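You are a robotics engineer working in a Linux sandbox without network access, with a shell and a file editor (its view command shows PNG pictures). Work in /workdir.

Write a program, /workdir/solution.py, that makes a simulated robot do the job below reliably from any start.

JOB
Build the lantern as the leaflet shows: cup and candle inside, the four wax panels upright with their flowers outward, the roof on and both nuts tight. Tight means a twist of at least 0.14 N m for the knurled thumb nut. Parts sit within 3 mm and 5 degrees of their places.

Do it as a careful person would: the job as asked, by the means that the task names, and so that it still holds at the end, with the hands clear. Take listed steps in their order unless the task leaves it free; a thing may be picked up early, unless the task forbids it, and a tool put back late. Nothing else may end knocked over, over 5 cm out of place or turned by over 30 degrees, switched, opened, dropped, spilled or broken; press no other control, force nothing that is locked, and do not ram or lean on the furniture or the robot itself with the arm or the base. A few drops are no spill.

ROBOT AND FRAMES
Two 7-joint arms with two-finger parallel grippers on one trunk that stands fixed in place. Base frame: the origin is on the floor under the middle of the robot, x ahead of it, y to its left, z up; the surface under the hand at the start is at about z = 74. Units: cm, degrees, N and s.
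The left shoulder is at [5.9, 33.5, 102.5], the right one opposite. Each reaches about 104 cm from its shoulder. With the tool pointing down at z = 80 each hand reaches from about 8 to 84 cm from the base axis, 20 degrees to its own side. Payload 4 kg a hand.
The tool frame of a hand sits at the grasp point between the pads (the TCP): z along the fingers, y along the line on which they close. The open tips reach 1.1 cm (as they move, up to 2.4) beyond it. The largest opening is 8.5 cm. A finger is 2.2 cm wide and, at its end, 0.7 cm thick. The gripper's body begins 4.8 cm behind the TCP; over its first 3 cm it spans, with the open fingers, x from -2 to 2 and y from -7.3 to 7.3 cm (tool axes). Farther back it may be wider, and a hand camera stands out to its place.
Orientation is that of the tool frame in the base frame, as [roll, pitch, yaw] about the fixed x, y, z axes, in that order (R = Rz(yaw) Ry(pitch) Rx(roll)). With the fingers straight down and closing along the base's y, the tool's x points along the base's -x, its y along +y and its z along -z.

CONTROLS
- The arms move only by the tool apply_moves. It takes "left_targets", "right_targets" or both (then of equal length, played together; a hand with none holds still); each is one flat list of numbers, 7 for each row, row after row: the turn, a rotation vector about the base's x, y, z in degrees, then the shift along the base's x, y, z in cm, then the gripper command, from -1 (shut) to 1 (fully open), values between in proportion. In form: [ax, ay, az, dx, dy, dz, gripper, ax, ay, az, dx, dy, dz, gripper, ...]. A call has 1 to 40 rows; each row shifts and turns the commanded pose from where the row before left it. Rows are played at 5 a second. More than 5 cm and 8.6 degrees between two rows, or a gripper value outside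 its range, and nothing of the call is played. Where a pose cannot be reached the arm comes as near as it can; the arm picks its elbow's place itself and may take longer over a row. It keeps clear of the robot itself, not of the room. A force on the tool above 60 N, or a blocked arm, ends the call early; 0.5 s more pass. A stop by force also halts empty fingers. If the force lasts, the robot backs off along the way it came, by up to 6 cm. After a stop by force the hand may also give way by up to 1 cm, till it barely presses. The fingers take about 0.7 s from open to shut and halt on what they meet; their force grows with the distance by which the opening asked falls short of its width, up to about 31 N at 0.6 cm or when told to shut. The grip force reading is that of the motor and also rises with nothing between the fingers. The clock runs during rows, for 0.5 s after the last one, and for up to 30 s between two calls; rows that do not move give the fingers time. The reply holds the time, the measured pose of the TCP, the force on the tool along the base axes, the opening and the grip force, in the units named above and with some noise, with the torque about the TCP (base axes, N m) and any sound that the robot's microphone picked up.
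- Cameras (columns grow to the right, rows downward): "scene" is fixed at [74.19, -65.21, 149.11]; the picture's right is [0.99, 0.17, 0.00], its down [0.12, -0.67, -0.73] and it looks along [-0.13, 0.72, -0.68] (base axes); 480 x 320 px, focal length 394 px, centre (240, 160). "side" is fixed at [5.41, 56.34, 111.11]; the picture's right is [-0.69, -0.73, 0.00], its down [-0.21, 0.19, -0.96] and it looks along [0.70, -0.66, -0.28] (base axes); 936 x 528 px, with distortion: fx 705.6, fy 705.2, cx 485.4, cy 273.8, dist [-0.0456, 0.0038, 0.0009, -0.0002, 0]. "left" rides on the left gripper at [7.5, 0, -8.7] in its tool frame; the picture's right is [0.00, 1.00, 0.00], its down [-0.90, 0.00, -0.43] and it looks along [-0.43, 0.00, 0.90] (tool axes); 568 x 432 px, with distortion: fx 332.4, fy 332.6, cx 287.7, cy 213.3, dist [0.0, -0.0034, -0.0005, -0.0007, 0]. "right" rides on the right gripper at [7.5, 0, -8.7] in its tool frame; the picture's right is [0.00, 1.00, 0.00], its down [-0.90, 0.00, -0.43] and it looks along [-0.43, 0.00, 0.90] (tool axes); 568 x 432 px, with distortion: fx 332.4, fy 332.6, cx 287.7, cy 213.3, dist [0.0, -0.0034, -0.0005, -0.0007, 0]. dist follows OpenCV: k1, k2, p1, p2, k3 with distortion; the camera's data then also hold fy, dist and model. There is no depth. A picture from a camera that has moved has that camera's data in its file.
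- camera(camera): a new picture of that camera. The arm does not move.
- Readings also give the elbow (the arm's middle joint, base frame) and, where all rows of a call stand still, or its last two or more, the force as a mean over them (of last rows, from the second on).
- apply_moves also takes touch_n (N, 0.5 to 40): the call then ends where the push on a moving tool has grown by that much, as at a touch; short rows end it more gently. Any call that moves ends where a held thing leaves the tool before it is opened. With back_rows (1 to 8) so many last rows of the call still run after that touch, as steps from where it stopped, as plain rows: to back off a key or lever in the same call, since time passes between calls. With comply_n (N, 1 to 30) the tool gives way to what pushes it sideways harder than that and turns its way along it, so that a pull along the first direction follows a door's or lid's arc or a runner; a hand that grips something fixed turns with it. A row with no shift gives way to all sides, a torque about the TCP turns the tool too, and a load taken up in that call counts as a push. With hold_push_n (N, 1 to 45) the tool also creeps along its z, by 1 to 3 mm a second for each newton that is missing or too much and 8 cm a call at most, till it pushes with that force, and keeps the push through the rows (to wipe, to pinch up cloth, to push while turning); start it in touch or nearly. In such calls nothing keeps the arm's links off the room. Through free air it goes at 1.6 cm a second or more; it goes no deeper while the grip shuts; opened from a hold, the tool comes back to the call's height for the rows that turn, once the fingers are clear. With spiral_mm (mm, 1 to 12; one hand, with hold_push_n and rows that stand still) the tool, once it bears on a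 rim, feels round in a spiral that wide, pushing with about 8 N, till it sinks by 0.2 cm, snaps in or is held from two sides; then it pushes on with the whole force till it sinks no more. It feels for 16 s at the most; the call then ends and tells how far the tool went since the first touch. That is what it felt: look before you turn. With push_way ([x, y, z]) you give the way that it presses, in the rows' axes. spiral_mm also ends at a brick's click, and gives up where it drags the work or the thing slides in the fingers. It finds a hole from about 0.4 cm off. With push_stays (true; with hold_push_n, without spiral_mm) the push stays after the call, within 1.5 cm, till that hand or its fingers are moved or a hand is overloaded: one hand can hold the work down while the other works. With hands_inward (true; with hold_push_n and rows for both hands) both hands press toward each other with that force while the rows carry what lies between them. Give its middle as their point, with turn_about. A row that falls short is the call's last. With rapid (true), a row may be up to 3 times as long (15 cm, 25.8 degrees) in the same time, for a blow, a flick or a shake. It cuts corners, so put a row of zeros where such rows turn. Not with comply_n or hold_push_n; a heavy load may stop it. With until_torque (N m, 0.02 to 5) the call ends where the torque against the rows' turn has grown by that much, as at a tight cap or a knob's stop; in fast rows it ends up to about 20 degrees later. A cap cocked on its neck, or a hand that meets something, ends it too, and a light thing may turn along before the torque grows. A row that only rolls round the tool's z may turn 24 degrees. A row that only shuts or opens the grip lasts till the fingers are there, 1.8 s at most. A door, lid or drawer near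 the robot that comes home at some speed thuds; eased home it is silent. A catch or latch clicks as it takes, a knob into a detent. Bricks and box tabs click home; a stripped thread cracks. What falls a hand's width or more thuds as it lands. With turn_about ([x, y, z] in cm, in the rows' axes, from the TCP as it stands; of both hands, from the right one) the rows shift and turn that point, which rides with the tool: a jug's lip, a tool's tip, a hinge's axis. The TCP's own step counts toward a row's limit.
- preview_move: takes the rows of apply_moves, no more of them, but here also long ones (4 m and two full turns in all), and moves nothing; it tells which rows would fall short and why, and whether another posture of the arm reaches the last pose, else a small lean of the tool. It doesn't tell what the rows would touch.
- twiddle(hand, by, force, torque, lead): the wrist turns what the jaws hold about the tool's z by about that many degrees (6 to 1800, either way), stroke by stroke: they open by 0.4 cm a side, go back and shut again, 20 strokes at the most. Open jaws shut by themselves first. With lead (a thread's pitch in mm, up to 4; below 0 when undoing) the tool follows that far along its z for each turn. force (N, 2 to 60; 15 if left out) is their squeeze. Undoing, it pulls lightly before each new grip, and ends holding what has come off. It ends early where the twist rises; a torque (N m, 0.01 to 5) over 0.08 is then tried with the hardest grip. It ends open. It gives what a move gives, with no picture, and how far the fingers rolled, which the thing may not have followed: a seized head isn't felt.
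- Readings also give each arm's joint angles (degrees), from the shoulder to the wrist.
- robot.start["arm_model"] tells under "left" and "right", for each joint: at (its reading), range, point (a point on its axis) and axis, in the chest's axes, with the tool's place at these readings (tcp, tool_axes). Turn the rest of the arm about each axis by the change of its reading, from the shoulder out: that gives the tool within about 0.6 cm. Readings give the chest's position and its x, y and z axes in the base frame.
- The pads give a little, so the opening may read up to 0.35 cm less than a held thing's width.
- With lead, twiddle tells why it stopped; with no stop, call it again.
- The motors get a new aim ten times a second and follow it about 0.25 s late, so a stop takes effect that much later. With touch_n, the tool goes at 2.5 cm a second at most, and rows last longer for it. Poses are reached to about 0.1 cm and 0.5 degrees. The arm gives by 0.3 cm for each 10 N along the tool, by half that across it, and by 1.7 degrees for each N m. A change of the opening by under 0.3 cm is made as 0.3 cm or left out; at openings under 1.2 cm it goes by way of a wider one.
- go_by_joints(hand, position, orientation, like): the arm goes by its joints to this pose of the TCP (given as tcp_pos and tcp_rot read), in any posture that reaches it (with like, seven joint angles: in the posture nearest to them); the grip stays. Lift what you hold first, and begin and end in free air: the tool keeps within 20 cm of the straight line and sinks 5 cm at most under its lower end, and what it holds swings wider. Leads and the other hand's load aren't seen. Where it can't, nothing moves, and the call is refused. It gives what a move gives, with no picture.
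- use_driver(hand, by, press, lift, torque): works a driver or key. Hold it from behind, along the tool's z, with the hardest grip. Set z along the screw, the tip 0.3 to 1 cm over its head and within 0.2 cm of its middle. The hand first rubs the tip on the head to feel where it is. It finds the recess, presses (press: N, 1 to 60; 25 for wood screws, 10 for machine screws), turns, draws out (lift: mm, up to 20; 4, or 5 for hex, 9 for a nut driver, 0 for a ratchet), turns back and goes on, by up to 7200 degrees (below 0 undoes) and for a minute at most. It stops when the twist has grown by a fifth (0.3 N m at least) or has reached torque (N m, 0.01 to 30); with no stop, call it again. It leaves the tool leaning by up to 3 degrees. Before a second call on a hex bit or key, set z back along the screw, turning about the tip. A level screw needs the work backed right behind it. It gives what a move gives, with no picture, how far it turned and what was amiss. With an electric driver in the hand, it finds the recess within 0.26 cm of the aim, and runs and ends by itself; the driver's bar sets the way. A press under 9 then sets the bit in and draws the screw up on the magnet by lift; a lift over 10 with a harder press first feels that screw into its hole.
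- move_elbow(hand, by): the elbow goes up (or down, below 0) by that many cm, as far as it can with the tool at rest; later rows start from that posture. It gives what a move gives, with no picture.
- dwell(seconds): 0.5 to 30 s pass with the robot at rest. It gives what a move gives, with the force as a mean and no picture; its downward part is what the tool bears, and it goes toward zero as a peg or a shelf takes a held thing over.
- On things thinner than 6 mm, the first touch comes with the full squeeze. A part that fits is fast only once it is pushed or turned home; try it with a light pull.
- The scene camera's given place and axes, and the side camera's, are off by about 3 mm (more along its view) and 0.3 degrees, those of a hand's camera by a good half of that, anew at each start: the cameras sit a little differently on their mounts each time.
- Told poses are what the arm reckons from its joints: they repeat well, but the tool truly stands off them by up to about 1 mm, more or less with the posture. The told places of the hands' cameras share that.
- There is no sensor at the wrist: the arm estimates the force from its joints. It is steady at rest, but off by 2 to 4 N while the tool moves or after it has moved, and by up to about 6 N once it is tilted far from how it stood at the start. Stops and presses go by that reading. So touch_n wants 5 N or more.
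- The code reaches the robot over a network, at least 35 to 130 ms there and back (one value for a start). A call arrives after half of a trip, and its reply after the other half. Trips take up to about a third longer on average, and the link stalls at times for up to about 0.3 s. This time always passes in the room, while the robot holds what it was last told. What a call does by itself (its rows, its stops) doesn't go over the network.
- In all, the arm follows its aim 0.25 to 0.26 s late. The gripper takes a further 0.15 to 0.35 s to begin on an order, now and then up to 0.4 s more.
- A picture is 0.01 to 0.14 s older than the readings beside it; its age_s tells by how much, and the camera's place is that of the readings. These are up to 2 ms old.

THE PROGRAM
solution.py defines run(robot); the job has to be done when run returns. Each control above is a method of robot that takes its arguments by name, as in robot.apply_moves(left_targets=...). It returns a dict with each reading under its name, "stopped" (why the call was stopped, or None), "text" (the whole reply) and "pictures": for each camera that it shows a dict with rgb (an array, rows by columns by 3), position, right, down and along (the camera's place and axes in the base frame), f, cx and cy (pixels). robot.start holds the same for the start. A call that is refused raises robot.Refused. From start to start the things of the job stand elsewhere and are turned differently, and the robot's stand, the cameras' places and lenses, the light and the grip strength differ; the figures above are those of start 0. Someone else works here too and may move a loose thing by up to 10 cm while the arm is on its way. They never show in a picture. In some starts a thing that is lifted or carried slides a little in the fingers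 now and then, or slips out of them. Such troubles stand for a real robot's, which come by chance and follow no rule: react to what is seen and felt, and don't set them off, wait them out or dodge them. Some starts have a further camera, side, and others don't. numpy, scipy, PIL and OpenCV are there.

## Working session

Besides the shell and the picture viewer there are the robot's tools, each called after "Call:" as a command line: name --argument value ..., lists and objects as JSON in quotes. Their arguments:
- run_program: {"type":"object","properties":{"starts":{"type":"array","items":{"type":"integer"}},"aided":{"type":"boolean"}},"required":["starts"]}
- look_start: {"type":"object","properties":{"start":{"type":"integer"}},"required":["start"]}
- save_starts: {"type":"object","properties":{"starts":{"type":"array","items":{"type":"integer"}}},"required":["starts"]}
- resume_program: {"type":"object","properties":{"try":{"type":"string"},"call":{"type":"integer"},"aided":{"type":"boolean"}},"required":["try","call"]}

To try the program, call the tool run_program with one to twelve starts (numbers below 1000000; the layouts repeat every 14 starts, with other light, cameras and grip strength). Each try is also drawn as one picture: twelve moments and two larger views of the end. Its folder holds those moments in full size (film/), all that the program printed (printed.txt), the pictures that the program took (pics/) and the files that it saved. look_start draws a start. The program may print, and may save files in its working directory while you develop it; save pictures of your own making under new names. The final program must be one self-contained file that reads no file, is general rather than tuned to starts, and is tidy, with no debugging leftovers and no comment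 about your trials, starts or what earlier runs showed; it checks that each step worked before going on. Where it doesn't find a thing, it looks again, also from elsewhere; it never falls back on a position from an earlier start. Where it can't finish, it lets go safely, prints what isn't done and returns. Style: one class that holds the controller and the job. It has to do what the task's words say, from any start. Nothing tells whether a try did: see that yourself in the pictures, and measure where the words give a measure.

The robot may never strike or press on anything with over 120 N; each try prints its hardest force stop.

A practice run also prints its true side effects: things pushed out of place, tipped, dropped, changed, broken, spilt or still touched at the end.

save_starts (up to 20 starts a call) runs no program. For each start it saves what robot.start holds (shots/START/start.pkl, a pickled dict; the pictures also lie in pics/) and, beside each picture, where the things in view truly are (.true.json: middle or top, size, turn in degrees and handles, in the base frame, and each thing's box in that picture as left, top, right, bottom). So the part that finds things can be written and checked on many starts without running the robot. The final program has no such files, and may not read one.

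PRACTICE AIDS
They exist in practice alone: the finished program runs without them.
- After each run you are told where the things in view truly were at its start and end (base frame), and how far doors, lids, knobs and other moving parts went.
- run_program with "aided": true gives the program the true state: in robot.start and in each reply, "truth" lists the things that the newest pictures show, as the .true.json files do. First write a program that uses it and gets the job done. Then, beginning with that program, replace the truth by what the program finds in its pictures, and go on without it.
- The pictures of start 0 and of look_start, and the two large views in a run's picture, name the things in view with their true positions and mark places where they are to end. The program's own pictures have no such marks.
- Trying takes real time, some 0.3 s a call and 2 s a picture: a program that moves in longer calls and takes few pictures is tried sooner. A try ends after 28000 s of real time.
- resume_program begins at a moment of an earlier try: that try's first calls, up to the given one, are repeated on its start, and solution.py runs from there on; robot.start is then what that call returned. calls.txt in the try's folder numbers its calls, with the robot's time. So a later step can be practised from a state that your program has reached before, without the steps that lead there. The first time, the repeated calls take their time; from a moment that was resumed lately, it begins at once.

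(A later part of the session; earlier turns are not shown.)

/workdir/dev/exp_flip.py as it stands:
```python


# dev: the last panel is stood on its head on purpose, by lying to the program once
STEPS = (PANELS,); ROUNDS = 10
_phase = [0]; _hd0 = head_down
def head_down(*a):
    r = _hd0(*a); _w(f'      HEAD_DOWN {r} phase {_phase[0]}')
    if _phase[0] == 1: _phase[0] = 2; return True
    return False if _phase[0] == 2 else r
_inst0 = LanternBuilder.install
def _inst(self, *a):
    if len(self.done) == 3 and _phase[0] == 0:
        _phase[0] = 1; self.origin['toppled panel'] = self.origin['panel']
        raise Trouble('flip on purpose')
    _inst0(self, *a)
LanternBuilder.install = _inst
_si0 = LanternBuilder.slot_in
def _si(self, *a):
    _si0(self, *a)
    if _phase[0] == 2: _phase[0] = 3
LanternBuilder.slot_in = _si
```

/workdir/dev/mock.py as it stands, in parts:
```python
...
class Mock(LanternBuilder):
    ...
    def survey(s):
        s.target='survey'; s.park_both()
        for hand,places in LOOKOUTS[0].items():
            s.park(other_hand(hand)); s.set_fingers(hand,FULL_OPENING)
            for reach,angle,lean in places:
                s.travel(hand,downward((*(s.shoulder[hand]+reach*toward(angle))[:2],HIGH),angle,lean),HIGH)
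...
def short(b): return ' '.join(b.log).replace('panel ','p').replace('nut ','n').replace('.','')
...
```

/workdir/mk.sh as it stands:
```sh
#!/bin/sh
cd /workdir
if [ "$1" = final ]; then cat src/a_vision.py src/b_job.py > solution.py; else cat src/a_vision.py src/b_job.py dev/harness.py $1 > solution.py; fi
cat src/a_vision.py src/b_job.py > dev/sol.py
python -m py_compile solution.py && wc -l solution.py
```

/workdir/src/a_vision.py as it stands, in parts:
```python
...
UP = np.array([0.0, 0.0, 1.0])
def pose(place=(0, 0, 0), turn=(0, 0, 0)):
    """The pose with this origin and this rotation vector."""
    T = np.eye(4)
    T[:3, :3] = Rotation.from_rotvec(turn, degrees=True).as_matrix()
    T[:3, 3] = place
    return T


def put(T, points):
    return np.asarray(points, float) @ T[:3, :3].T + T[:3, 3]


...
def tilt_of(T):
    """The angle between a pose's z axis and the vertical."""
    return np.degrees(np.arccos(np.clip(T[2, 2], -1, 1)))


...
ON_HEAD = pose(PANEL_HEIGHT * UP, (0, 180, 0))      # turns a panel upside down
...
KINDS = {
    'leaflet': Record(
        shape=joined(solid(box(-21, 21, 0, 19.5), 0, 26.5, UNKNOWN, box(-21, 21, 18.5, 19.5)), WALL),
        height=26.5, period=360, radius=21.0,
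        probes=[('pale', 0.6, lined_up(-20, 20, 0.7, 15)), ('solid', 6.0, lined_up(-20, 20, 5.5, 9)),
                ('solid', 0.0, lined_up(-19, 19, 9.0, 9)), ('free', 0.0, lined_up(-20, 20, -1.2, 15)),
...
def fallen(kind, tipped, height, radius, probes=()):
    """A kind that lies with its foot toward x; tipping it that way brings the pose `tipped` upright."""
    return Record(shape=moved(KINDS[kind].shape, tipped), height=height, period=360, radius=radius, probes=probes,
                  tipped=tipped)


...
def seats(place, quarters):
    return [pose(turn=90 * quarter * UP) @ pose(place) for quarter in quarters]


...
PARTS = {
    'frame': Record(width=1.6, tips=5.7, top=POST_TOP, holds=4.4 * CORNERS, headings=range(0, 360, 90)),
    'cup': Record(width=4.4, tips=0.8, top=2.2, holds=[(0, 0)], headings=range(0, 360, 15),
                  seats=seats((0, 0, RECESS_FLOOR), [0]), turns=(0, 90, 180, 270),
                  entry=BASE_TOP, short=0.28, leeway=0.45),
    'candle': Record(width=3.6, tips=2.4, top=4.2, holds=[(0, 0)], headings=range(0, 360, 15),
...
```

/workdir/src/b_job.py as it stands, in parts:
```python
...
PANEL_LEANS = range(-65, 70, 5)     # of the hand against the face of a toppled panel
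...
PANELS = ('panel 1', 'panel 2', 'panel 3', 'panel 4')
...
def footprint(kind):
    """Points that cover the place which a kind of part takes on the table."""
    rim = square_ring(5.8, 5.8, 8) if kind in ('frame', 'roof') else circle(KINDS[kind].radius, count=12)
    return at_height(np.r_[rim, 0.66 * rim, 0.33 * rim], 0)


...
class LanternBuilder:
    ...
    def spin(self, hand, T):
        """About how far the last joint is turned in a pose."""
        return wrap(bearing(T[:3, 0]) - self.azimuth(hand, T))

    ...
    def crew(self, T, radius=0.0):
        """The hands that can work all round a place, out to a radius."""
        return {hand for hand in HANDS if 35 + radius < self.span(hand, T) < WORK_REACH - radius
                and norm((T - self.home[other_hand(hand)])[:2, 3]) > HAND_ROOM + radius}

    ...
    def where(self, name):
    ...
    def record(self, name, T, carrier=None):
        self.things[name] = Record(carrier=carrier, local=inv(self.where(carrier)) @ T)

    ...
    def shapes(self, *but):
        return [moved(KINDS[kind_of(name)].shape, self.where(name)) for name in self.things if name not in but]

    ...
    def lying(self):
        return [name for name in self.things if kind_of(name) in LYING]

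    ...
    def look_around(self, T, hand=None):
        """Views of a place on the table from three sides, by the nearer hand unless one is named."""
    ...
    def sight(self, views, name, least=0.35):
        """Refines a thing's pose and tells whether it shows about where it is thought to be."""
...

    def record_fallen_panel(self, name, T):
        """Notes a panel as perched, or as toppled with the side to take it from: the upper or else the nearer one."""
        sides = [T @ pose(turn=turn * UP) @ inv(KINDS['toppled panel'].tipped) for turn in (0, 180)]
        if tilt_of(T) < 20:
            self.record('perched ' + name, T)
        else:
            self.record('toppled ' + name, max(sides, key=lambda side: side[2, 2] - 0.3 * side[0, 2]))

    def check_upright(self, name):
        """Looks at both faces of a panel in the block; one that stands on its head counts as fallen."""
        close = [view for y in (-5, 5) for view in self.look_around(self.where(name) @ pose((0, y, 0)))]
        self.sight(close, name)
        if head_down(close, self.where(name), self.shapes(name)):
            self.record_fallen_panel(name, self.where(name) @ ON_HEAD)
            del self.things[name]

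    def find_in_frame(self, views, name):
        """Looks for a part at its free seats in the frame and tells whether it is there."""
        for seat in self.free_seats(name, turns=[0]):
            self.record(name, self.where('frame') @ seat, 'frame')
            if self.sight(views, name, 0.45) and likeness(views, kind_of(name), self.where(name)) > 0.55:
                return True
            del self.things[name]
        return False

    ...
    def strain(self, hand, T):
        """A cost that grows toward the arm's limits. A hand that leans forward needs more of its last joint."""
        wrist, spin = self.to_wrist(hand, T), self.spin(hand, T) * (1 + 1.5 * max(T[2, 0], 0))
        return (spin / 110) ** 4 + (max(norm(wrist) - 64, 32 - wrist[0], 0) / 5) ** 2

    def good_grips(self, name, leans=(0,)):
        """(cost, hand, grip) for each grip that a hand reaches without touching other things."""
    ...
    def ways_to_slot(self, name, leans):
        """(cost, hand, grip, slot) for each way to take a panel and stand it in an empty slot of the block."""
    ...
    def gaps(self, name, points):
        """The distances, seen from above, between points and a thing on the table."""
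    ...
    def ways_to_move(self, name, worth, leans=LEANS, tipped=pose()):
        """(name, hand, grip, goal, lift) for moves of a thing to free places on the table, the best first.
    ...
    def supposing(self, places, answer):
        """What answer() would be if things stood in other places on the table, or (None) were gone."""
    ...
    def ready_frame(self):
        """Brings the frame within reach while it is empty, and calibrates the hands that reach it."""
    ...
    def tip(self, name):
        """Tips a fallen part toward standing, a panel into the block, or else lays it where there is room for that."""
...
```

```bash
cd /workdir/dev && cat > mock8.py <<'EOF'
from mock import *
rng=np.random.default_rng(1)
for n,k in ((2,0),(2,2),(3,0),(5,0),(5,1),(5,3),(6,0),(6,1),(6,2),(9,0),(9,2),(13,0),(13,1),(1,0),(7,2)):
    b=Mock(n,rng); b.survey(); b.ready_frame(); name=PANELS[k]
    for other,seat in zip([p for p in PANELS if p!=name],PARTS['panel'].seats):
        b.record(other,b.where('frame')@seat,'frame'); b.done.append(other)
    for o in ('cup','candle'): b.record(o,b.where('frame')@PARTS[o].seats[0],'frame'); b.done.append(o)
    T=b.where(name)@ON_HEAD; del b.things[name]; name='toppled '+name; print(n,k,T[:2,3])
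    for turn in (0,180):
        P=T@pose(turn=turn*UP)@inv(KINDS['toppled panel'].tipped); b.record(name,P)
        g=[(h[0],round(180-tilt_of(G)),round(b.spin(h,G)),round(b.strain(h,G),1)) for c,h,G in sorted(b.good_grips(name,PANEL_LEANS),key=itemgetter(0)) if tilt_of(inv(P)@G)>120 and b.strain(h,G)<3]
        ms=list(islice(b.ways_to_move(name,lambda T:0 if b.crew(T) else None,PANEL_LEANS),100))
        direct=sum(b.supposing({name:m[3]},lambda:any(b.ways_to_slot(name,PANEL_LEANS))) for m in ms)
        print('    side',P[:2,2].round(1),g[:5],len(ms),direct)
EOF
timeout 560 python mock8.py 2>&1 | cut -c1-200
```

```text
2 0 [39.769  2.405]
    side [-0.6 -0.8] [] 0 0
    side [0.6 0.8] [] 0 0
2 2 [45.81   9.865]
    side [0.6 0.8] [('l', 30, 79, np.float64(0.3)), ('l', 35, 79, np.float64(0.3)), ('l', 40, 79, np.float64(0.3)), ('l', 45, 79, np.float64(0.3))] 46 0
    side [-0.6 -0.8] [] 0 0
3 0 [49.42  10.043]
    side [-0.5 -0.9] [] 0 0
    side [0.5 0.9] [('l', 30, 89, np.float64(0.4)), ('l', 35, 89, np.float64(0.4)), ('l', 40, 89, np.float64(0.4)), ('l', 45, 89, np.float64(0.4))] 23 0
5 0 [42.143  5.12 ]
    side [-0.9 -0.5] [] 0 0
    side [0.9 0.5] [('l', 30, 65, np.float64(0.1)), ('r', 30, -18, np.float64(1.1)), ('l', 35, 65, np.float64(0.1)), ('l', 40, 65, np.float64(0.1)), ('l', 45, 65, np.float64(0.1))] 5 2
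5 1 [46.381  7.373]
    side [0.9 0.5] [('l', 30, 60, np.float64(0.1)), ('l', 40, 59, np.float64(0.1)), ('l', 45, 59, np.float64(0.1)), ('l', 35, 59, np.float64(0.1))] 5 2
    side [-0.9 -0.5] [('r', 30, -18, np.float64(1.6)), ('l', 30, 62, np.float64(2.6)), ('l', 30, -118, np.float64(2.9)), ('r', 35, -18, np.float64(2.8))] 0 0
5 3 [54.857 11.88 ]
    side [0.9 0.5] [('l', 30, 51, np.float64(0.1)), ('l', 35, 51, np.float64(0.4))] 1 0
    side [-0.9 -0.5] [('r', 30, -15, np.float64(0.0)), ('l', 30, 53, np.float64(0.5)), ('r', 35, -15, np.float64(0.0)), ('l', 35, 53, np.float64(0.6)), ('l', 30, -127, np.float64(1.8))] 2 1
6 0 [46.367  7.85 ]
    side [0.6 0.8] [('l', 30, 84, np.float64(0.3)), ('l', 35, 84, np.float64(0.3)), ('l', 40, 84, np.float64(0.3)), ('l', 45, 84, np.float64(0.3))] 10 0
    side [-0.6 -0.8] [('r', 30, 7, np.float64(0.1)), ('l', 30, -93, np.float64(0.6)), ('r', 35, 7, np.float64(0.4)), ('l', 35, -93, np.float64(0.9)), ('l', 40, -93, np.float64(1.3))] 8 0
6 1 [49.256 11.683]
    side [-0.6 -0.8] [] 0 0
    side [0.6 0.8] [('l', 30, 78, np.float64(0.3)), ('l', 35, 78, np.float64(0.3)), ('l', 40, 78, np.float64(0.3)), ('l', 45, 78, np.float64(0.3))] 8 0
6 2 [52.144 15.517]
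    side [-0.6 -0.8] [('l', 30, -104, np.float64(0.8)), ('l', 30, 76, np.float64(2.1)), ('l', 35, -104, np.float64(0.8)), ('l', 35, 76, np.float64(2.7)), ('l', 40, -104, np.float64(0.8))] 7 0
    side [0.6 0.8] [('l', 30, 73, np.float64(0.2)), ('l', 35, 73, np.float64(0.2))] 3 0
9 0 [39.115 11.095]
    side [1.  0.3] [('l', 30, 50, np.float64(0.0)), ('l', 35, 50, np.float64(0.0)), ('l', 40, 50, np.float64(0.0)), ('l', 45, 50, np.float64(0.0))] 26 0
    side [-1.  -0.3] [] 0 0
9 2 [48.295 13.902]
    side [-1.  -0.3] [('r', 30, -32, np.float64(1.4)), ('r', 35, -32, np.float64(2.6))] 0 0
    side [1.  0.3] [('l', 30, 41, np.float64(0.0)), ('l', 35, 41, np.float64(0.0)), ('l', 40, 41, np.float64(0.0)), ('l', 45, 41, np.float64(0.2))] 26 0
13 0 [40.031  3.374]
    side [-0.8 -0.6] [] 0 0
    side [0.8 0.6] [('l', 30, 74, np.float64(0.2)), ('r', 30, -13, np.float64(0.3)), ('l', 35, 74, np.float64(0.2)), ('l', 40, 74, np.float64(0.2)), ('l', 45, 74, np.float64(0.2))] 53 0
13 1 [44.01   6.058]
    side [0.8 0.6] [('l', 30, 68, np.float64(0.1)), ('l', 35, 68, np.float64(0.1)), ('l', 40, 68, np.float64(0.1)), ('l', 45, 68, np.float64(0.1))] 55 1
    side [-0.8 -0.6] [('r', 30, -12, np.float64(2.5))] 0 0
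1 0 [45.867  6.65 ]
    side [-0.6 -0.8] [('r', 30, 8, np.float64(0.2)), ('l', 30, -92, np.float64(0.6)), ('l', 40, -92, np.float64(1.3)), ('l', 45, -92, np.float64(1.8))] 23 0
    side [0.6 0.8] [('l', 30, 85, np.float64(0.4)), ('l', 35, 85, np.float64(0.4)), ('l', 40, 85, np.float64(0.4)), ('l', 45, 85, np.float64(0.4))] 26 0
7 2 [55.066 21.177]
    side [-0.8 -0.6] [('l', 35, 49, np.float64(0.5)), ('l', 40, 49, np.float64(0.6)), ('l', 35, -131, np.float64(2.0)), ('l', 30, 49, np.float64(0.4)), ('l', 45, 49, np.float64(1.0))] 100 10
    side [0.8 0.6] [('l', 30, 47, np.float64(0.0)), ('l', 35, 47, np.float64(0.0)), ('l', 40, 47, np.float64(0.2))] 60 0
```

```bash
cd /workdir && python - <<'EOF'
b=open('src/b_job.py').read()
def rep(s,old,new):
    assert s.count(old)==1,(s.count(old),old); return s.replace(old,new)
old=b[b.index("    def record_fallen_panel("):b.index("    def find_in_frame(")]
b=rep(b,old,'''    def record_fallen_panel(self, name, T):
        """Notes a panel as perched, or else as toppled with that face uppermost from which it is easier to take."""
        def ease(side):
            self.record('toppled ' + name, side)
            return len(list(self.good_grips('toppled ' + name, PANEL_LEANS))) + side[2, 2]

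        self.things.pop(name, None)
        if tilt_of(T) < 20:
            self.record('perched ' + name, T)
        else:
            sides = [T @ pose(turn=turn * UP) @ inv(KINDS['toppled panel'].tipped) for turn in (0, 180)]
            self.record('toppled ' + name, max(sides, key=ease))

    def check_upright(self, name):
        """Looks at both faces of a panel in the block; one that stands on its head counts as fallen."""
        close = [view for y in (-5, 5) for view in self.look_around(self.where(name) @ pose((0, y, 0)))]
        self.sight(close, name)
        if head_down(close, self.where(name), self.shapes(name)):
            self.record_fallen_panel(name, self.where(name) @ ON_HEAD)

''')
open('src/b_job.py','w').write(b)
EOF
./mk.sh dev/exp_flip.py; cd dev; cat > mock7.py <<'EOF'
from mock import *
rng=np.random.default_rng(int(sys.argv[1]))
def work(b):
    try:
        for i in range(5):
            if not b.lying(): return 'ok'
            b.tip(b.lying()[0])
    except Trouble as e: return 'FAIL'
for n in range(14):
  for k in range(2):
    b=Mock(n,rng); b.survey(); b.ready_frame(); name=PANELS[rng.integers(4)]
    for other,seat in zip([p for p in PANELS if p!=name],PARTS['panel'].seats):
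        b.record(other,b.where('frame')@seat,'frame'); b.done.append(other)
    for o in ('cup','candle'): b.record(o,b.where('frame')@PARTS[o].seats[0],'frame'); b.done.append(o)
    y=b.things[name].local[1,3]+rng.choice([-1,1])*rng.uniform(1,5); z=2
    if abs(y)>9: y,z=np.sign(y)*rng.uniform(13.5,16),0
    T=b.where('block')@pose((rng.normal()*.5,y,z),(rng.choice([-90,90])+rng.normal()*8)*UP)
    del b.things[name]; b.record('toppled '+name,T)
    if b.gaps('frame',put(T,footprint('toppled panel'))).min()<-0 and z==0: continue
    b.log=[]; t=time.process_time(); r=work(b); r2=''
    if r=='ok':
        b.log.append('|'); b.record_fallen_panel(name,b.where(name)@ON_HEAD); r2=work(b)
    print(n,round(y),z,r,r2,round(time.process_time()-t),short(b).replace('toppled ','t'),b.warn,flush=True)
EOF
(timeout 560 python mock7.py 1 > /tmp/m1.txt 2>&1 &  timeout 560 python mock7.py 2 > /tmp/m2.txt 2>&1; wait); cut -c1-190 /tmp/m1.txt /tmp/m2.txt
```

```text
1832 solution.py
0 -14 0 ok ok 5 tp1:l s0 | tp1:l ->[42  9]l12 tp1:r ->[42 12]l2 tp1:l s0 {'bend@toppled panel 1/pick.pick.travel': -122.9}
0 -4 2 ok ok 5 tp1:l s0 | tp1:l ->[42  9]l12 tp1:r ->[42 12]l2 tp1:l s0 {'bend@toppled panel 1/pick.pick.travel': -122.9}
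1 5 2 ok ok 2 tp4:l s0 | tp4:l ->[60 27]l12 tp4:l ->[66 12]l12 tp4:l s0 {'bend@toppled panel 4/pick.pick.travel': -119.6}
1 -7 2 ok ok 2 tp2:l s0 | tp2:l ->[60 27]l12 tp2:l ->[66 12]l12 tp2:l s0 {'bend@toppled panel 2/pick.pick.travel': -114.1}
2 1 2 ok ok 5 tp2:l ->[51 24]l4 tp2:l ->[66 15]l12 tp2:l s0 | tp2:l ->[60 18]l12 tp2:l ->[66 15]l12 tp2:l s0 {}
2 4 2 ok ok 3 tp4:l s0 | tp4:l ->[60 18]l12 tp4:l ->[66 15]l12 tp4:l s0 {}
3 -5 2 ok ok 3 tp1:l ->[69  9]l12 tp1:l s0 | tp1:l ->[66 12]l12 tp1:l ->[69  9]l12 tp1:l s0 {'bend@toppled panel 1/pick.pick.travel': -119.5}
3 -3 2 ok ok 2 tp1:l s0 | tp1:l ->[66 12]l12 tp1:l ->[69  9]l12 tp1:l s0 {'bend@toppled panel 1/pick.pick.travel': -119.5}
4 -7 2 ok ok 2 tp2:l s0 | tp2:l ->[63 36]l12 tp2:l ->[63 36]l4 tp2:l s0 {}
4 -3 2 ok ok 2 tp1:l s0 | tp1:l ->[63 36]l12 tp1:l ->[63 36]l4 tp1:l s0 {}
5 14 0 ok FAIL 2 tp4:l ->[66  6]l12 tp4:r ->[ 75 -12]l12 tp4:r s0 | {}
5 -16 0 None  9 roof:r ->[ 72 -33]l2 roof:r ->[ 72 -33]l2 roof:r ->[ 72 -33]l2 roof:r ->[ 72 -33]l2 roof:r ->[ 72 -33]l2 {}
6 3 2 ok ok 40 n1:r ->[ 51 -12]l2 tp4:l ->[ 60 -15]l12 tp4:l s0 | tp4:l ->[39  0]l12 tp4:r ->[ 60 -12]l12 tp4:l s0 {}
6 -4 2 ok FAIL 4 tp2:l s0 | {}
7 -1 2 ok ok 5 tp3:l s0 | tp3:l ->[57 -3]l12 tp3:r ->[57 -3]l12 tp3:l s0 {}
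7 3 2 ok ok 5 tp4:l s0 | tp4:l ->[57 -3]l12 tp4:r ->[57 -3]l12 tp4:l s0 {}
8 -14 0 ok ok 3 tp1:l s0 | tp1:l ->[36  9]l12 tp1:l s0 {'bend@toppled panel 1/pick.pick.travel': -114.7, 'near@toppled panel 1/pick.pick.travel': 16.2}
8 -6 2 ok ok 3 tp2:l s0 | tp2:l ->[36  9]l12 tp2:l s0 {'bend@toppled panel 2/pick.pick.travel': -114.7, 'near@toppled panel 2/pick.pick.travel': 16.2}
9 0 2 ok FAIL 1 tp3:r ->[ 60 -12]l12 tp3:l s0 | {}
9 1 2 ok FAIL 2 tp2:r ->[63 -9]l12 tp2:l s0 | {}
10 7 2 ok ok 3 tp3:l ->[42 15]l12 tp3:l s3 | tp3:l ->[45  9]l12 tp3:l ->[42 15]l2 tp3:l s3 {}
10 -15 0 ok ok 3 tp1:l s3 | tp1:l ->[45  9]l12 tp1:l ->[42 15]l2 tp1:l s3 {}
11 -5 2 ok ok 6 tp1:l s0 | tp1:l ->[ 60 -15]l12 tp1:r ->[ 60 -18]l6 tp1:r s0 {'bend@toppled panel 1/pick.pick.travel': -115.2, 'wrists@toppled panel 1/pick.pick.travel': 14.8, 'near@toppled 
11 -16 0 ok ok 6 tp1:l s0 | tp1:l ->[ 60 -15]l12 tp1:r ->[ 60 -18]l6 tp1:r s0 {'bend@toppled panel 1/pick.pick.travel': -115.2, 'wrists@toppled panel 1/pick.pick.travel': 14.8, 'near@toppled
12 -14 0 ok ok 6 tp1:l s0 | tp1:l ->[42  6]l12 tp1:r ->[39 12]l2 tp1:l s0 {'bend@toppled panel 1/pick.pick.travel': -126.1}
12 -5 2 ok ok 6 tp2:l s0 | tp2:l ->[42  6]l12 tp2:r ->[39 12]l2 tp2:l s0 {'bend@toppled panel 2/pick.pick.travel': -126.1}
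13 5 2 ok ok 2 tp3:l s0 | tp3:l ->[60 18]l12 tp3:l ->[60 18]l4 tp3:l s0 {'bend@toppled panel 3/pick.pick.travel': -126.2}
13 3 2 ok ok 2 tp4:l s0 | tp4:l ->[60 18]l12 tp4:l ->[60 18]l4 tp4:l s0 {'bend@toppled panel 4/pick.pick.travel': -126.2}
0 -1 2 ok ok 5 tp2:l ->[42 12]l4 tp2:l s0 | tp2:l ->[42  9]l12 tp2:r ->[42 12]l2 tp2:l s0 {'bend@toppled panel 2/pick.pick.travel': -122.9}
0 -6 2 ok ok 5 tp2:l s0 | tp2:l ->[42  9]l12 tp2:r ->[42 12]l2 tp2:l s0 {'bend@toppled panel 2/pick.pick.travel': -122.9}
1 -2 2 ok ok 3 tp1:l ->[66 12]l12 tp1:l s0 | tp1:l ->[60 27]l12 tp1:l ->[66 12]l12 tp1:l s0 {'bend@toppled panel 1/pick.pick.travel': -119.6}
1 7 2 ok ok 2 tp3:l s0 | tp3:l ->[60 27]l12 tp3:l ->[66 12]l12 tp3:l s0 {'bend@toppled panel 3/pick.pick.travel': -119.6}
2 1 2 ok ok 3 tp3:l s0 | tp3:l ->[60 18]l12 tp3:l ->[66 15]l12 tp3:l s0 {}
2 -1 2 ok ok 6 n1:l ->[63 24]l2 tp3:l ->[57 30]l12 tp3:l s0 | tp3:l ->[54 24]l12 tp3:l ->[66 15]l12 tp3:l s0 {'near@toppled panel 3/pick.pick.travel': 28.2}
3 2 2 ok ok 2 tp2:l s0 | tp2:l ->[66 12]l12 tp2:l ->[69  9]l12 tp2:l s0 {'bend@toppled panel 2/pick.pick.travel': -114.2}
3 -8 2 ok ok 2 tp1:l s0 | tp1:l ->[66 12]l12 tp1:l ->[69  9]l12 tp1:l s0 {'bend@toppled panel 1/pick.pick.travel': -119.5}
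4 -7 2 ok ok 3 tp2:r ->[57 -6]l12 tp2:l s0 | tp2:l ->[63 36]l12 tp2:l ->[63 36]l4 tp2:l s0 {}
4 -14 0 ok ok 2 tp1:l s0 | tp1:l ->[63 36]l12 tp1:l ->[63 36]l4 tp1:l s0 {}
5 -1 2 ok FAIL 1 tp3:r ->[ 72 -15]l12 tp3:r s0 | {}
5 -2 2 ok FAIL 1 tp3:l s0 | {}
6 2 2 ok FAIL 119 n1:r ->[ 60 -18]l2 tp4:l ->[ 54 -12]l12 tp4:l s0 | {}
6 8 2 ok FAIL 3 tp4:l ->[ 60 -15]l12 tp4:l s0 | {}
7 0 2 ok ok 5 tp3:l s0 | tp3:l ->[57 -3]l12 tp3:r ->[57 -3]l12 tp3:l s0 {}
7 1 2 ok ok 5 tp2:l s0 | tp2:l ->[57 -3]l12 tp2:r ->[57 -3]l12 tp2:l s0 {'bend@toppled panel 2/pick.pick.travel': -114.8}
8 -1 2 ok ok 3 tp3:l s0 | tp3:l ->[36  9]l12 tp3:l s0 {'bend@toppled panel 3/pick.pick.travel': -114.7, 'near@toppled panel 3/pick.pick.travel': 16.2}
8 7 2 ok ok 3 tp3:l s0 | tp3:l ->[36  9]l12 tp3:l s0 {'bend@toppled panel 3/pick.pick.travel': -114.7, 'near@toppled panel 3/pick.pick.travel': 16.2}
9 5 2 ok FAIL 2 tp4:l ->[63 -9]l12 tp4:l s0 | {}
9 15 0 FAIL  1  {}
10 -5 2 ok ok 3 tp1:l s2 | tp1:l ->[45  9]l12 tp1:l ->[42 15]l2 tp1:l s3 {'near@toppled panel 1/seat.seat.travel': 32.0}
10 14 0 FAIL  1  {}
11 -5 2 ok ok 7 tp1:l s0 | tp1:l ->[ 60 -15]l12 tp1:r ->[ 60 -18]l6 tp1:r s0 {'bend@toppled panel 1/pick.pick.travel': -115.2, 'wrists@toppled panel 1/pick.pick.travel': 14.8, 'near@toppled 
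11 1 2 ok ok 8 tp2:l s0 | tp2:l ->[ 60 -15]l12 tp2:r ->[ 60 -18]l6 tp2:r s0 {'bend@toppled panel 2/pick.pick.travel': -115.2, 'wrists@toppled panel 2/pick.pick.travel': 14.8, 'near@toppled p
12 4 2 ok ok 8 tp4:l s0 | tp4:l ->[42  6]l12 tp4:r ->[39 12]l2 tp4:l s0 {'bend@toppled panel 4/pick.pick.travel': -126.1}
12 -5 2 ok ok 7 tp2:l s0 | tp2:l ->[42  6]l12 tp2:r ->[39 12]l2 tp2:l s0 {'bend@toppled panel 2/pick.pick.travel': -126.1}
13 -3 2 ok ok 3 tp1:l s0 | tp1:l ->[60 18]l12 tp1:l ->[60 18]l4 tp1:l s0 {'bend@toppled panel 1/pick.pick.travel': -126.2}
13 -8 2 ok ok 3 tp1:l s0 | tp1:l ->[60 18]l12 tp1:l ->[60 18]l4 tp1:l s0 {'bend@toppled panel 1/pick.pick.travel': -126.2}
```

```bash
cd /workdir && sed -i 's/^STEPS = (PANELS,); ROUNDS = 10/STEPS = (("cup",), ("candle",), PANELS); ROUNDS = 11/; s/len(self.done) == 3 and/len(self.done) == 5 and/' dev/exp_flip.py && ./mk.sh dev/exp_flip.py
```

```text
1832 solution.py
```

Call:
run_program --starts '[0,1,2,4,7,13]' --aided true

```text
start 0: the program ran to its end; ended at 868 s after 422 calls; force stops 0; side effects: none; picture: runs/048_start0/film.png
truly, at the start (base frame, cm): lantern frame middle [67.8, 8.7, 79.0], turned -160.0 degrees; candle cup middle [64.6, -17.5, 75.1], turned 61.0 degrees; votive candle middle [71.1, -21.2, 76.7], turned -114.0 degrees; flower wax panel middle [51.1, 16.0, 78.2], turned -40.0 degrees; flower wax panel middle [54.1, 19.6, 78.2], turned -40.0 degrees; flower wax panel middle [57.2, 23.3, 78.2], turned -40.0 degrees; flower wax panel middle [60.3, 27.0, 78.2], turned -40.0 degrees; lantern roof middle [83.4, -9.5, 76.3], turned -53.0 degrees; knurled thumb nut middle [59.7, -4.6, 74.8], turned 74.0 degrees; knurled thumb nut middle [79.6, 0.6, 74.8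], turned -45.0 degrees; slotted panel block middle [55.7, 21.5, 75.0], turned -40.0 degrees; lantern leaflet middle [80.9, 29.8, 87.3], turned -40.0 degrees
truly, at the end (base frame, cm): lantern frame middle [60.7, 6.5, 79.0], turned -132.0 degrees; candle cup middle [60.7, 6.5, 76.0], turned 109.0 degrees; votive candle middle [60.7, 6.6, 77.8], turned -80.0 degrees; flower wax panel middle [57.8, 3.2, 79.0], turned -42.0 degrees; flower wax panel middle [63.6, 9.8, 79.0], turned 138.0 degrees; flower wax panel middle [57.5, 9.5, 79.0], turned -132.0 degrees; flower wax panel middle [64.0, 3.6, 79.0], turned 48.0 degrees; lantern roof middle [83.4, -9.5, 76.3], turned -53.0 degrees; knurled thumb nut middle [59.7, -4.6, 74.8], turned 74.0 degrees; knurled thumb nut middle [79.6, 0.6, 74.8], turned -45.0 degrees; slotted panel block middle [55.8, 21.7, 75.0], turned -39.0 degrees; lantern leaflet middle [80.9, 29.8, 87.3], turned -40.0 degrees
Setback: flip on purpose.
The lantern is built.

start 1: the program ran to its end; ended at 1003 s after 493 calls; force stops 0; side effects: none; picture: runs/048_start1/film.png
truly, at the start (base frame, cm): lantern frame middle [70.0, 4.1, 79.0], turned 109.0 degrees; candle cup middle [67.8, -17.2, 75.1], turned -165.0 degrees; votive candle middle [73.5, -12.5, 76.7], turned -127.0 degrees; flower wax panel middle [45.8, 6.6, 78.2], turned -37.0 degrees; flower wax panel middle [48.7, 10.5, 78.2], turned -37.0 degrees; flower wax panel middle [51.6, 14.3, 78.2], turned -37.0 degrees; flower wax panel middle [54.5, 18.1, 78.2], turned -37.0 degrees; lantern roof middle [88.5, -16.5, 76.3], turned 117.0 degrees; knurled thumb nut middle [76.2, -20.4, 74.8], turned -16.0 degrees; knurled thumb nut middle [51.5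, -10.4, 74.8], turned -89.0 degrees; slotted panel block middle [50.2, 12.4, 75.0], turned -37.0 degrees
truly, at the end (base frame, cm): lantern frame middle [57.5, -0.6, 79.0], turned 137.0 degrees; candle cup middle [57.6, -0.5, 76.0], turned -133.0 degrees; votive candle middle [57.6, -0.6, 77.8], turned -94.0 degrees; flower wax panel middle [60.7, -3.6, 79.0], turned 47.0 degrees; flower wax panel middle [54.4, 2.4, 79.0], turned -133.0 degrees; flower wax panel middle [60.5, 2.6, 79.0], turned 137.0 degrees; flower wax panel middle [54.6, -3.8, 79.0], turned -43.0 degrees; lantern roof middle [88.5, -16.5, 76.3], turned 117.0 degrees; knurled thumb nut middle [76.2, -20.4, 74.8], turned -16.0 degrees; knurled thumb nut middle [51.5, -10.4, 74.8], turned -89.0 degrees; slotted panel block middle [50.1, 12.3, 75.0], turned -38.0 degrees
Setback: flip on purpose.
Setback: the panel 2 slipped out of the fingers.
The lantern is built.

start 2: the program ran to its end; ended at 402 s after 222 calls; force stops 0; side effects: none; picture: runs/048_start2/film.png
truly, at the start (base frame, cm): lantern frame middle [56.0, 0.9, 79.0], turned 135.0 degrees; candle cup middle [62.3, 18.0, 75.1], turned 93.0 degrees; votive candle middle [54.0, -15.1, 76.7], turned 150.0 degrees; flower wax panel middle [39.8, 2.4, 78.2], turned -39.0 degrees; flower wax panel middle [42.8, 6.2, 78.2], turned -39.0 degrees; flower wax panel middle [45.8, 9.9, 78.2], turned -39.0 degrees; flower wax panel middle [48.8, 13.7, 78.2], turned -39.0 degrees; lantern roof middle [70.8, -4.2, 76.3], turned -139.0 degrees; knurled thumb nut middle [59.5, 26.9, 74.8], turned 136.0 degrees; knurled thumb nut middle [65.1, 5.2, 74.8], turned 59.0 degrees; slotted panel block middle [44.3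, 8.0, 75.0], turned -39.0 degrees
truly, at the end (base frame, cm): lantern frame middle [56.0, 0.9, 79.0], turned 135.0 degrees; candle cup middle [56.0, 0.9, 76.0], turned 63.0 degrees; votive candle middle [56.0, 1.0, 77.8], turned 180.0 degrees; flower wax panel middle [59.1, 4.1, 79.0], turned 135.0 degrees; flower wax panel middle [52.9, 4.0, 79.0], turned -135.0 degrees; flower wax panel middle [59.1, -2.1, 79.0], turned 45.0 degrees; flower wax panel middle [52.9, -2.1, 79.0], turned -45.0 degrees; lantern roof middle [70.8, -4.2, 76.3], turned -139.0 degrees; knurled thumb nut middle [59.5, 26.9, 74.8], turned 136.0 degrees; knurled thumb nut middle [65.1, 5.2, 74.8], turned 59.0 degrees; slotted panel block middle [44.3, 8.0, 75.0], turned -39.0 degrees
Setback: flip on purpose.
Setback: there is no way to put the toppled panel 4 where it is needed.
The lantern is built.

start 4: the program ran to its end; ended at 1111 s after 550 calls; force stops 0; side effects: none; picture: runs/048_start4/film.png
truly, at the start (base frame, cm): lantern frame middle [66.9, 6.8, 79.0], turned 128.0 degrees; candle cup middle [66.1, -8.4, 75.1], turned 90.0 degrees; votive candle middle [74.9, -3.0, 76.7], turned 21.0 degrees; flower wax panel middle [46.4, 14.0, 78.2], turned -48.0 degrees; flower wax panel middle [50.0, 17.3, 78.2], turned -48.0 degrees; flower wax panel middle [53.5, 20.5, 78.2], turned -48.0 degrees; flower wax panel middle [57.1, 23.7, 78.2], turned -48.0 degrees; lantern roof middle [91.1, -4.8, 76.3], turned 160.0 degrees; knurled thumb nut middle [72.1, -22.2, 74.8], turned 72.0 degrees; knurled thumb nut middle [54.2, 5.1, 74.8], turned 155.0 degrees; slotted panel block middle [51.8, 18.9, 75.0], turned -48.0 degrees
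truly, at the end (base frame, cm): lantern frame middle [62.8, 10.3, 79.0], turned 128.0 degrees; candle cup middle [62.9, 10.4, 76.0], turned 83.0 degrees; votive candle middle [62.9, 10.3, 77.8], turned 28.0 degrees; flower wax panel middle [60.2, 13.8, 79.0], turned -142.0 degrees; flower wax panel middle [53.6, 20.6, 78.2], turned -48.0 degrees; flower wax panel middle [59.4, 7.6, 79.0], turned -52.0 degrees; flower wax panel middle [65.5, 6.9, 79.0], turned 38.0 degrees; lantern roof middle [91.1, -4.8, 76.3], turned 160.0 degrees; knurled thumb nut middle [72.1, -22.2, 74.8], turned 72.0 degrees; knurled thumb nut middle [54.2, 5.1, 74.8], turned 155.0 degrees; slotted panel block middle [51.8, 18.9, 75.0], turned -48.0 degrees
Setback: flip on purpose.
Setback: the toppled panel 3 is no longer where it was.
Setback: the toppled panel 3 is no longer where it was.
Setback: the toppled panel 3 is no longer where it was.
Setback: the toppled panel 3 is no longer where it was.
Setback: the toppled panel 3 is no longer where it was.
Setback: the toppled panel 3 is no longer where it was.
Setback: the toppled panel 3 is no longer where it was.
Not done: panel 3.

start 7: the program ran to its end; ended at 874 s after 437 calls; force stops 0; side effects: none; picture: runs/048_start7/film.png
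truly, at the start (base frame, cm): lantern frame middle [73.3, 15.5, 79.0], turned 173.0 degrees; candle cup middle [61.2, -9.4, 75.1], turned 131.0 degrees; votive candle middle [56.1, 6.5, 76.7], turned 137.0 degrees; flower wax panel middle [47.2, 15.6, 78.2], turned -55.0 degrees; flower wax panel middle [51.1, 18.4, 78.2], turned -55.0 degrees; flower wax panel middle [55.1, 21.2, 78.2], turned -55.0 degrees; flower wax panel middle [59.0, 23.9, 78.2], turned -55.0 degrees; lantern roof middle [86.8, -3.5, 76.3], turned -44.0 degrees; knurled thumb nut middle [92.3, 4.7, 74.8], turned -58.0 degrees; knurled thumb nut middle [69.5, -4.5, 74.8], turned 137.0 degrees; slotted panel block middle [53.1, 19.8, 75.0], turned -55.0 degrees
truly, at the end (base frame, cm): lantern frame middle [65.8, 12.6, 79.0], turned -143.0 degrees; candle cup middle [65.8, 12.7, 76.0], turned 108.0 degrees; votive candle middle [65.9, 12.7, 77.8], turned 68.0 degrees; flower wax panel middle [62.3, 10.0, 79.0], turned -53.0 degrees; flower wax panel middle [68.4, 9.1, 79.0], turned 37.0 degrees; flower wax panel middle [63.2, 16.2, 79.0], turned -143.0 degrees; flower wax panel middle [69.3, 15.4, 79.0], turned 127.0 degrees; lantern roof middle [86.8, -3.5, 76.3], turned -44.0 degrees; knurled thumb nut middle [92.3, 4.7, 74.8], turned -58.0 degrees; knurled thumb nut middle [69.5, -4.5, 74.8], turned 137.0 degrees; slotted panel block middle [53.0, 19.7, 75.0], turned -55.0 degrees
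Setback: flip on purpose.
The lantern is built.

start 13: the program ran to its end; ended at 421 s after 227 calls; force stops 0; side effects: none; picture: runs/048_start13/film.png
truly, at the start (base frame, cm): lantern frame middle [56.1, -13.9, 79.0], turned 39.0 degrees; candle cup middle [72.4, -7.3, 75.1], turned 3.0 degrees; votive candle middle [61.3, -1.6, 76.7], turned 10.0 degrees; flower wax panel middle [40.0, 3.4, 78.2], turned -56.0 degrees; flower wax panel middle [44.0, 6.0, 78.2], turned -56.0 degrees; flower wax panel middle [48.0, 8.7, 78.2], turned -56.0 degrees; flower wax panel middle [52.0, 11.4, 78.2], turned -56.0 degrees; lantern roof middle [74.1, -21.6, 76.3], turned 131.0 degrees; knurled thumb nut middle [70.9, 12.7, 74.8], turned -162.0 degrees; knurled thumb nut middle [48.6, 25.9, 74.8], turned 2.0 degrees; slotted panel block middle [46.0, 7.4, 75.0], turned -56.0 degrees
truly, at the end (base frame, cm): lantern frame middle [56.1, -13.9, 79.0], turned 39.0 degrees; candle cup middle [56.0, -13.8, 76.0], turned 41.0 degrees; votive candle middle [56.1, -13.8, 77.8], turned 19.0 degrees; flower wax panel middle [53.4, -10.4, 79.0], turned -141.0 degrees; flower wax panel middle [52.7, -16.6, 79.0], turned -51.0 degrees; flower wax panel middle [58.8, -17.2, 79.0], turned 39.0 degrees; flower wax panel middle [59.6, -11.1, 79.0], turned 129.0 degrees; lantern roof middle [74.1, -21.6, 76.3], turned 131.0 degrees; knurled thumb nut middle [70.9, 12.7, 74.8], turned -162.0 degrees; knurled thumb nut middle [48.6, 25.9, 74.8], turned 2.0 degrees; slotted panel block middle [45.9, 7.3, 75.0], turned -56.0 degrees; lantern leaflet middle [82.6, 24.5, 87.3], turned -50.0 degrees
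Setback: flip on purpose.
Setback: there is no way to put the toppled panel 3 where it is needed.
The lantern is built.
```

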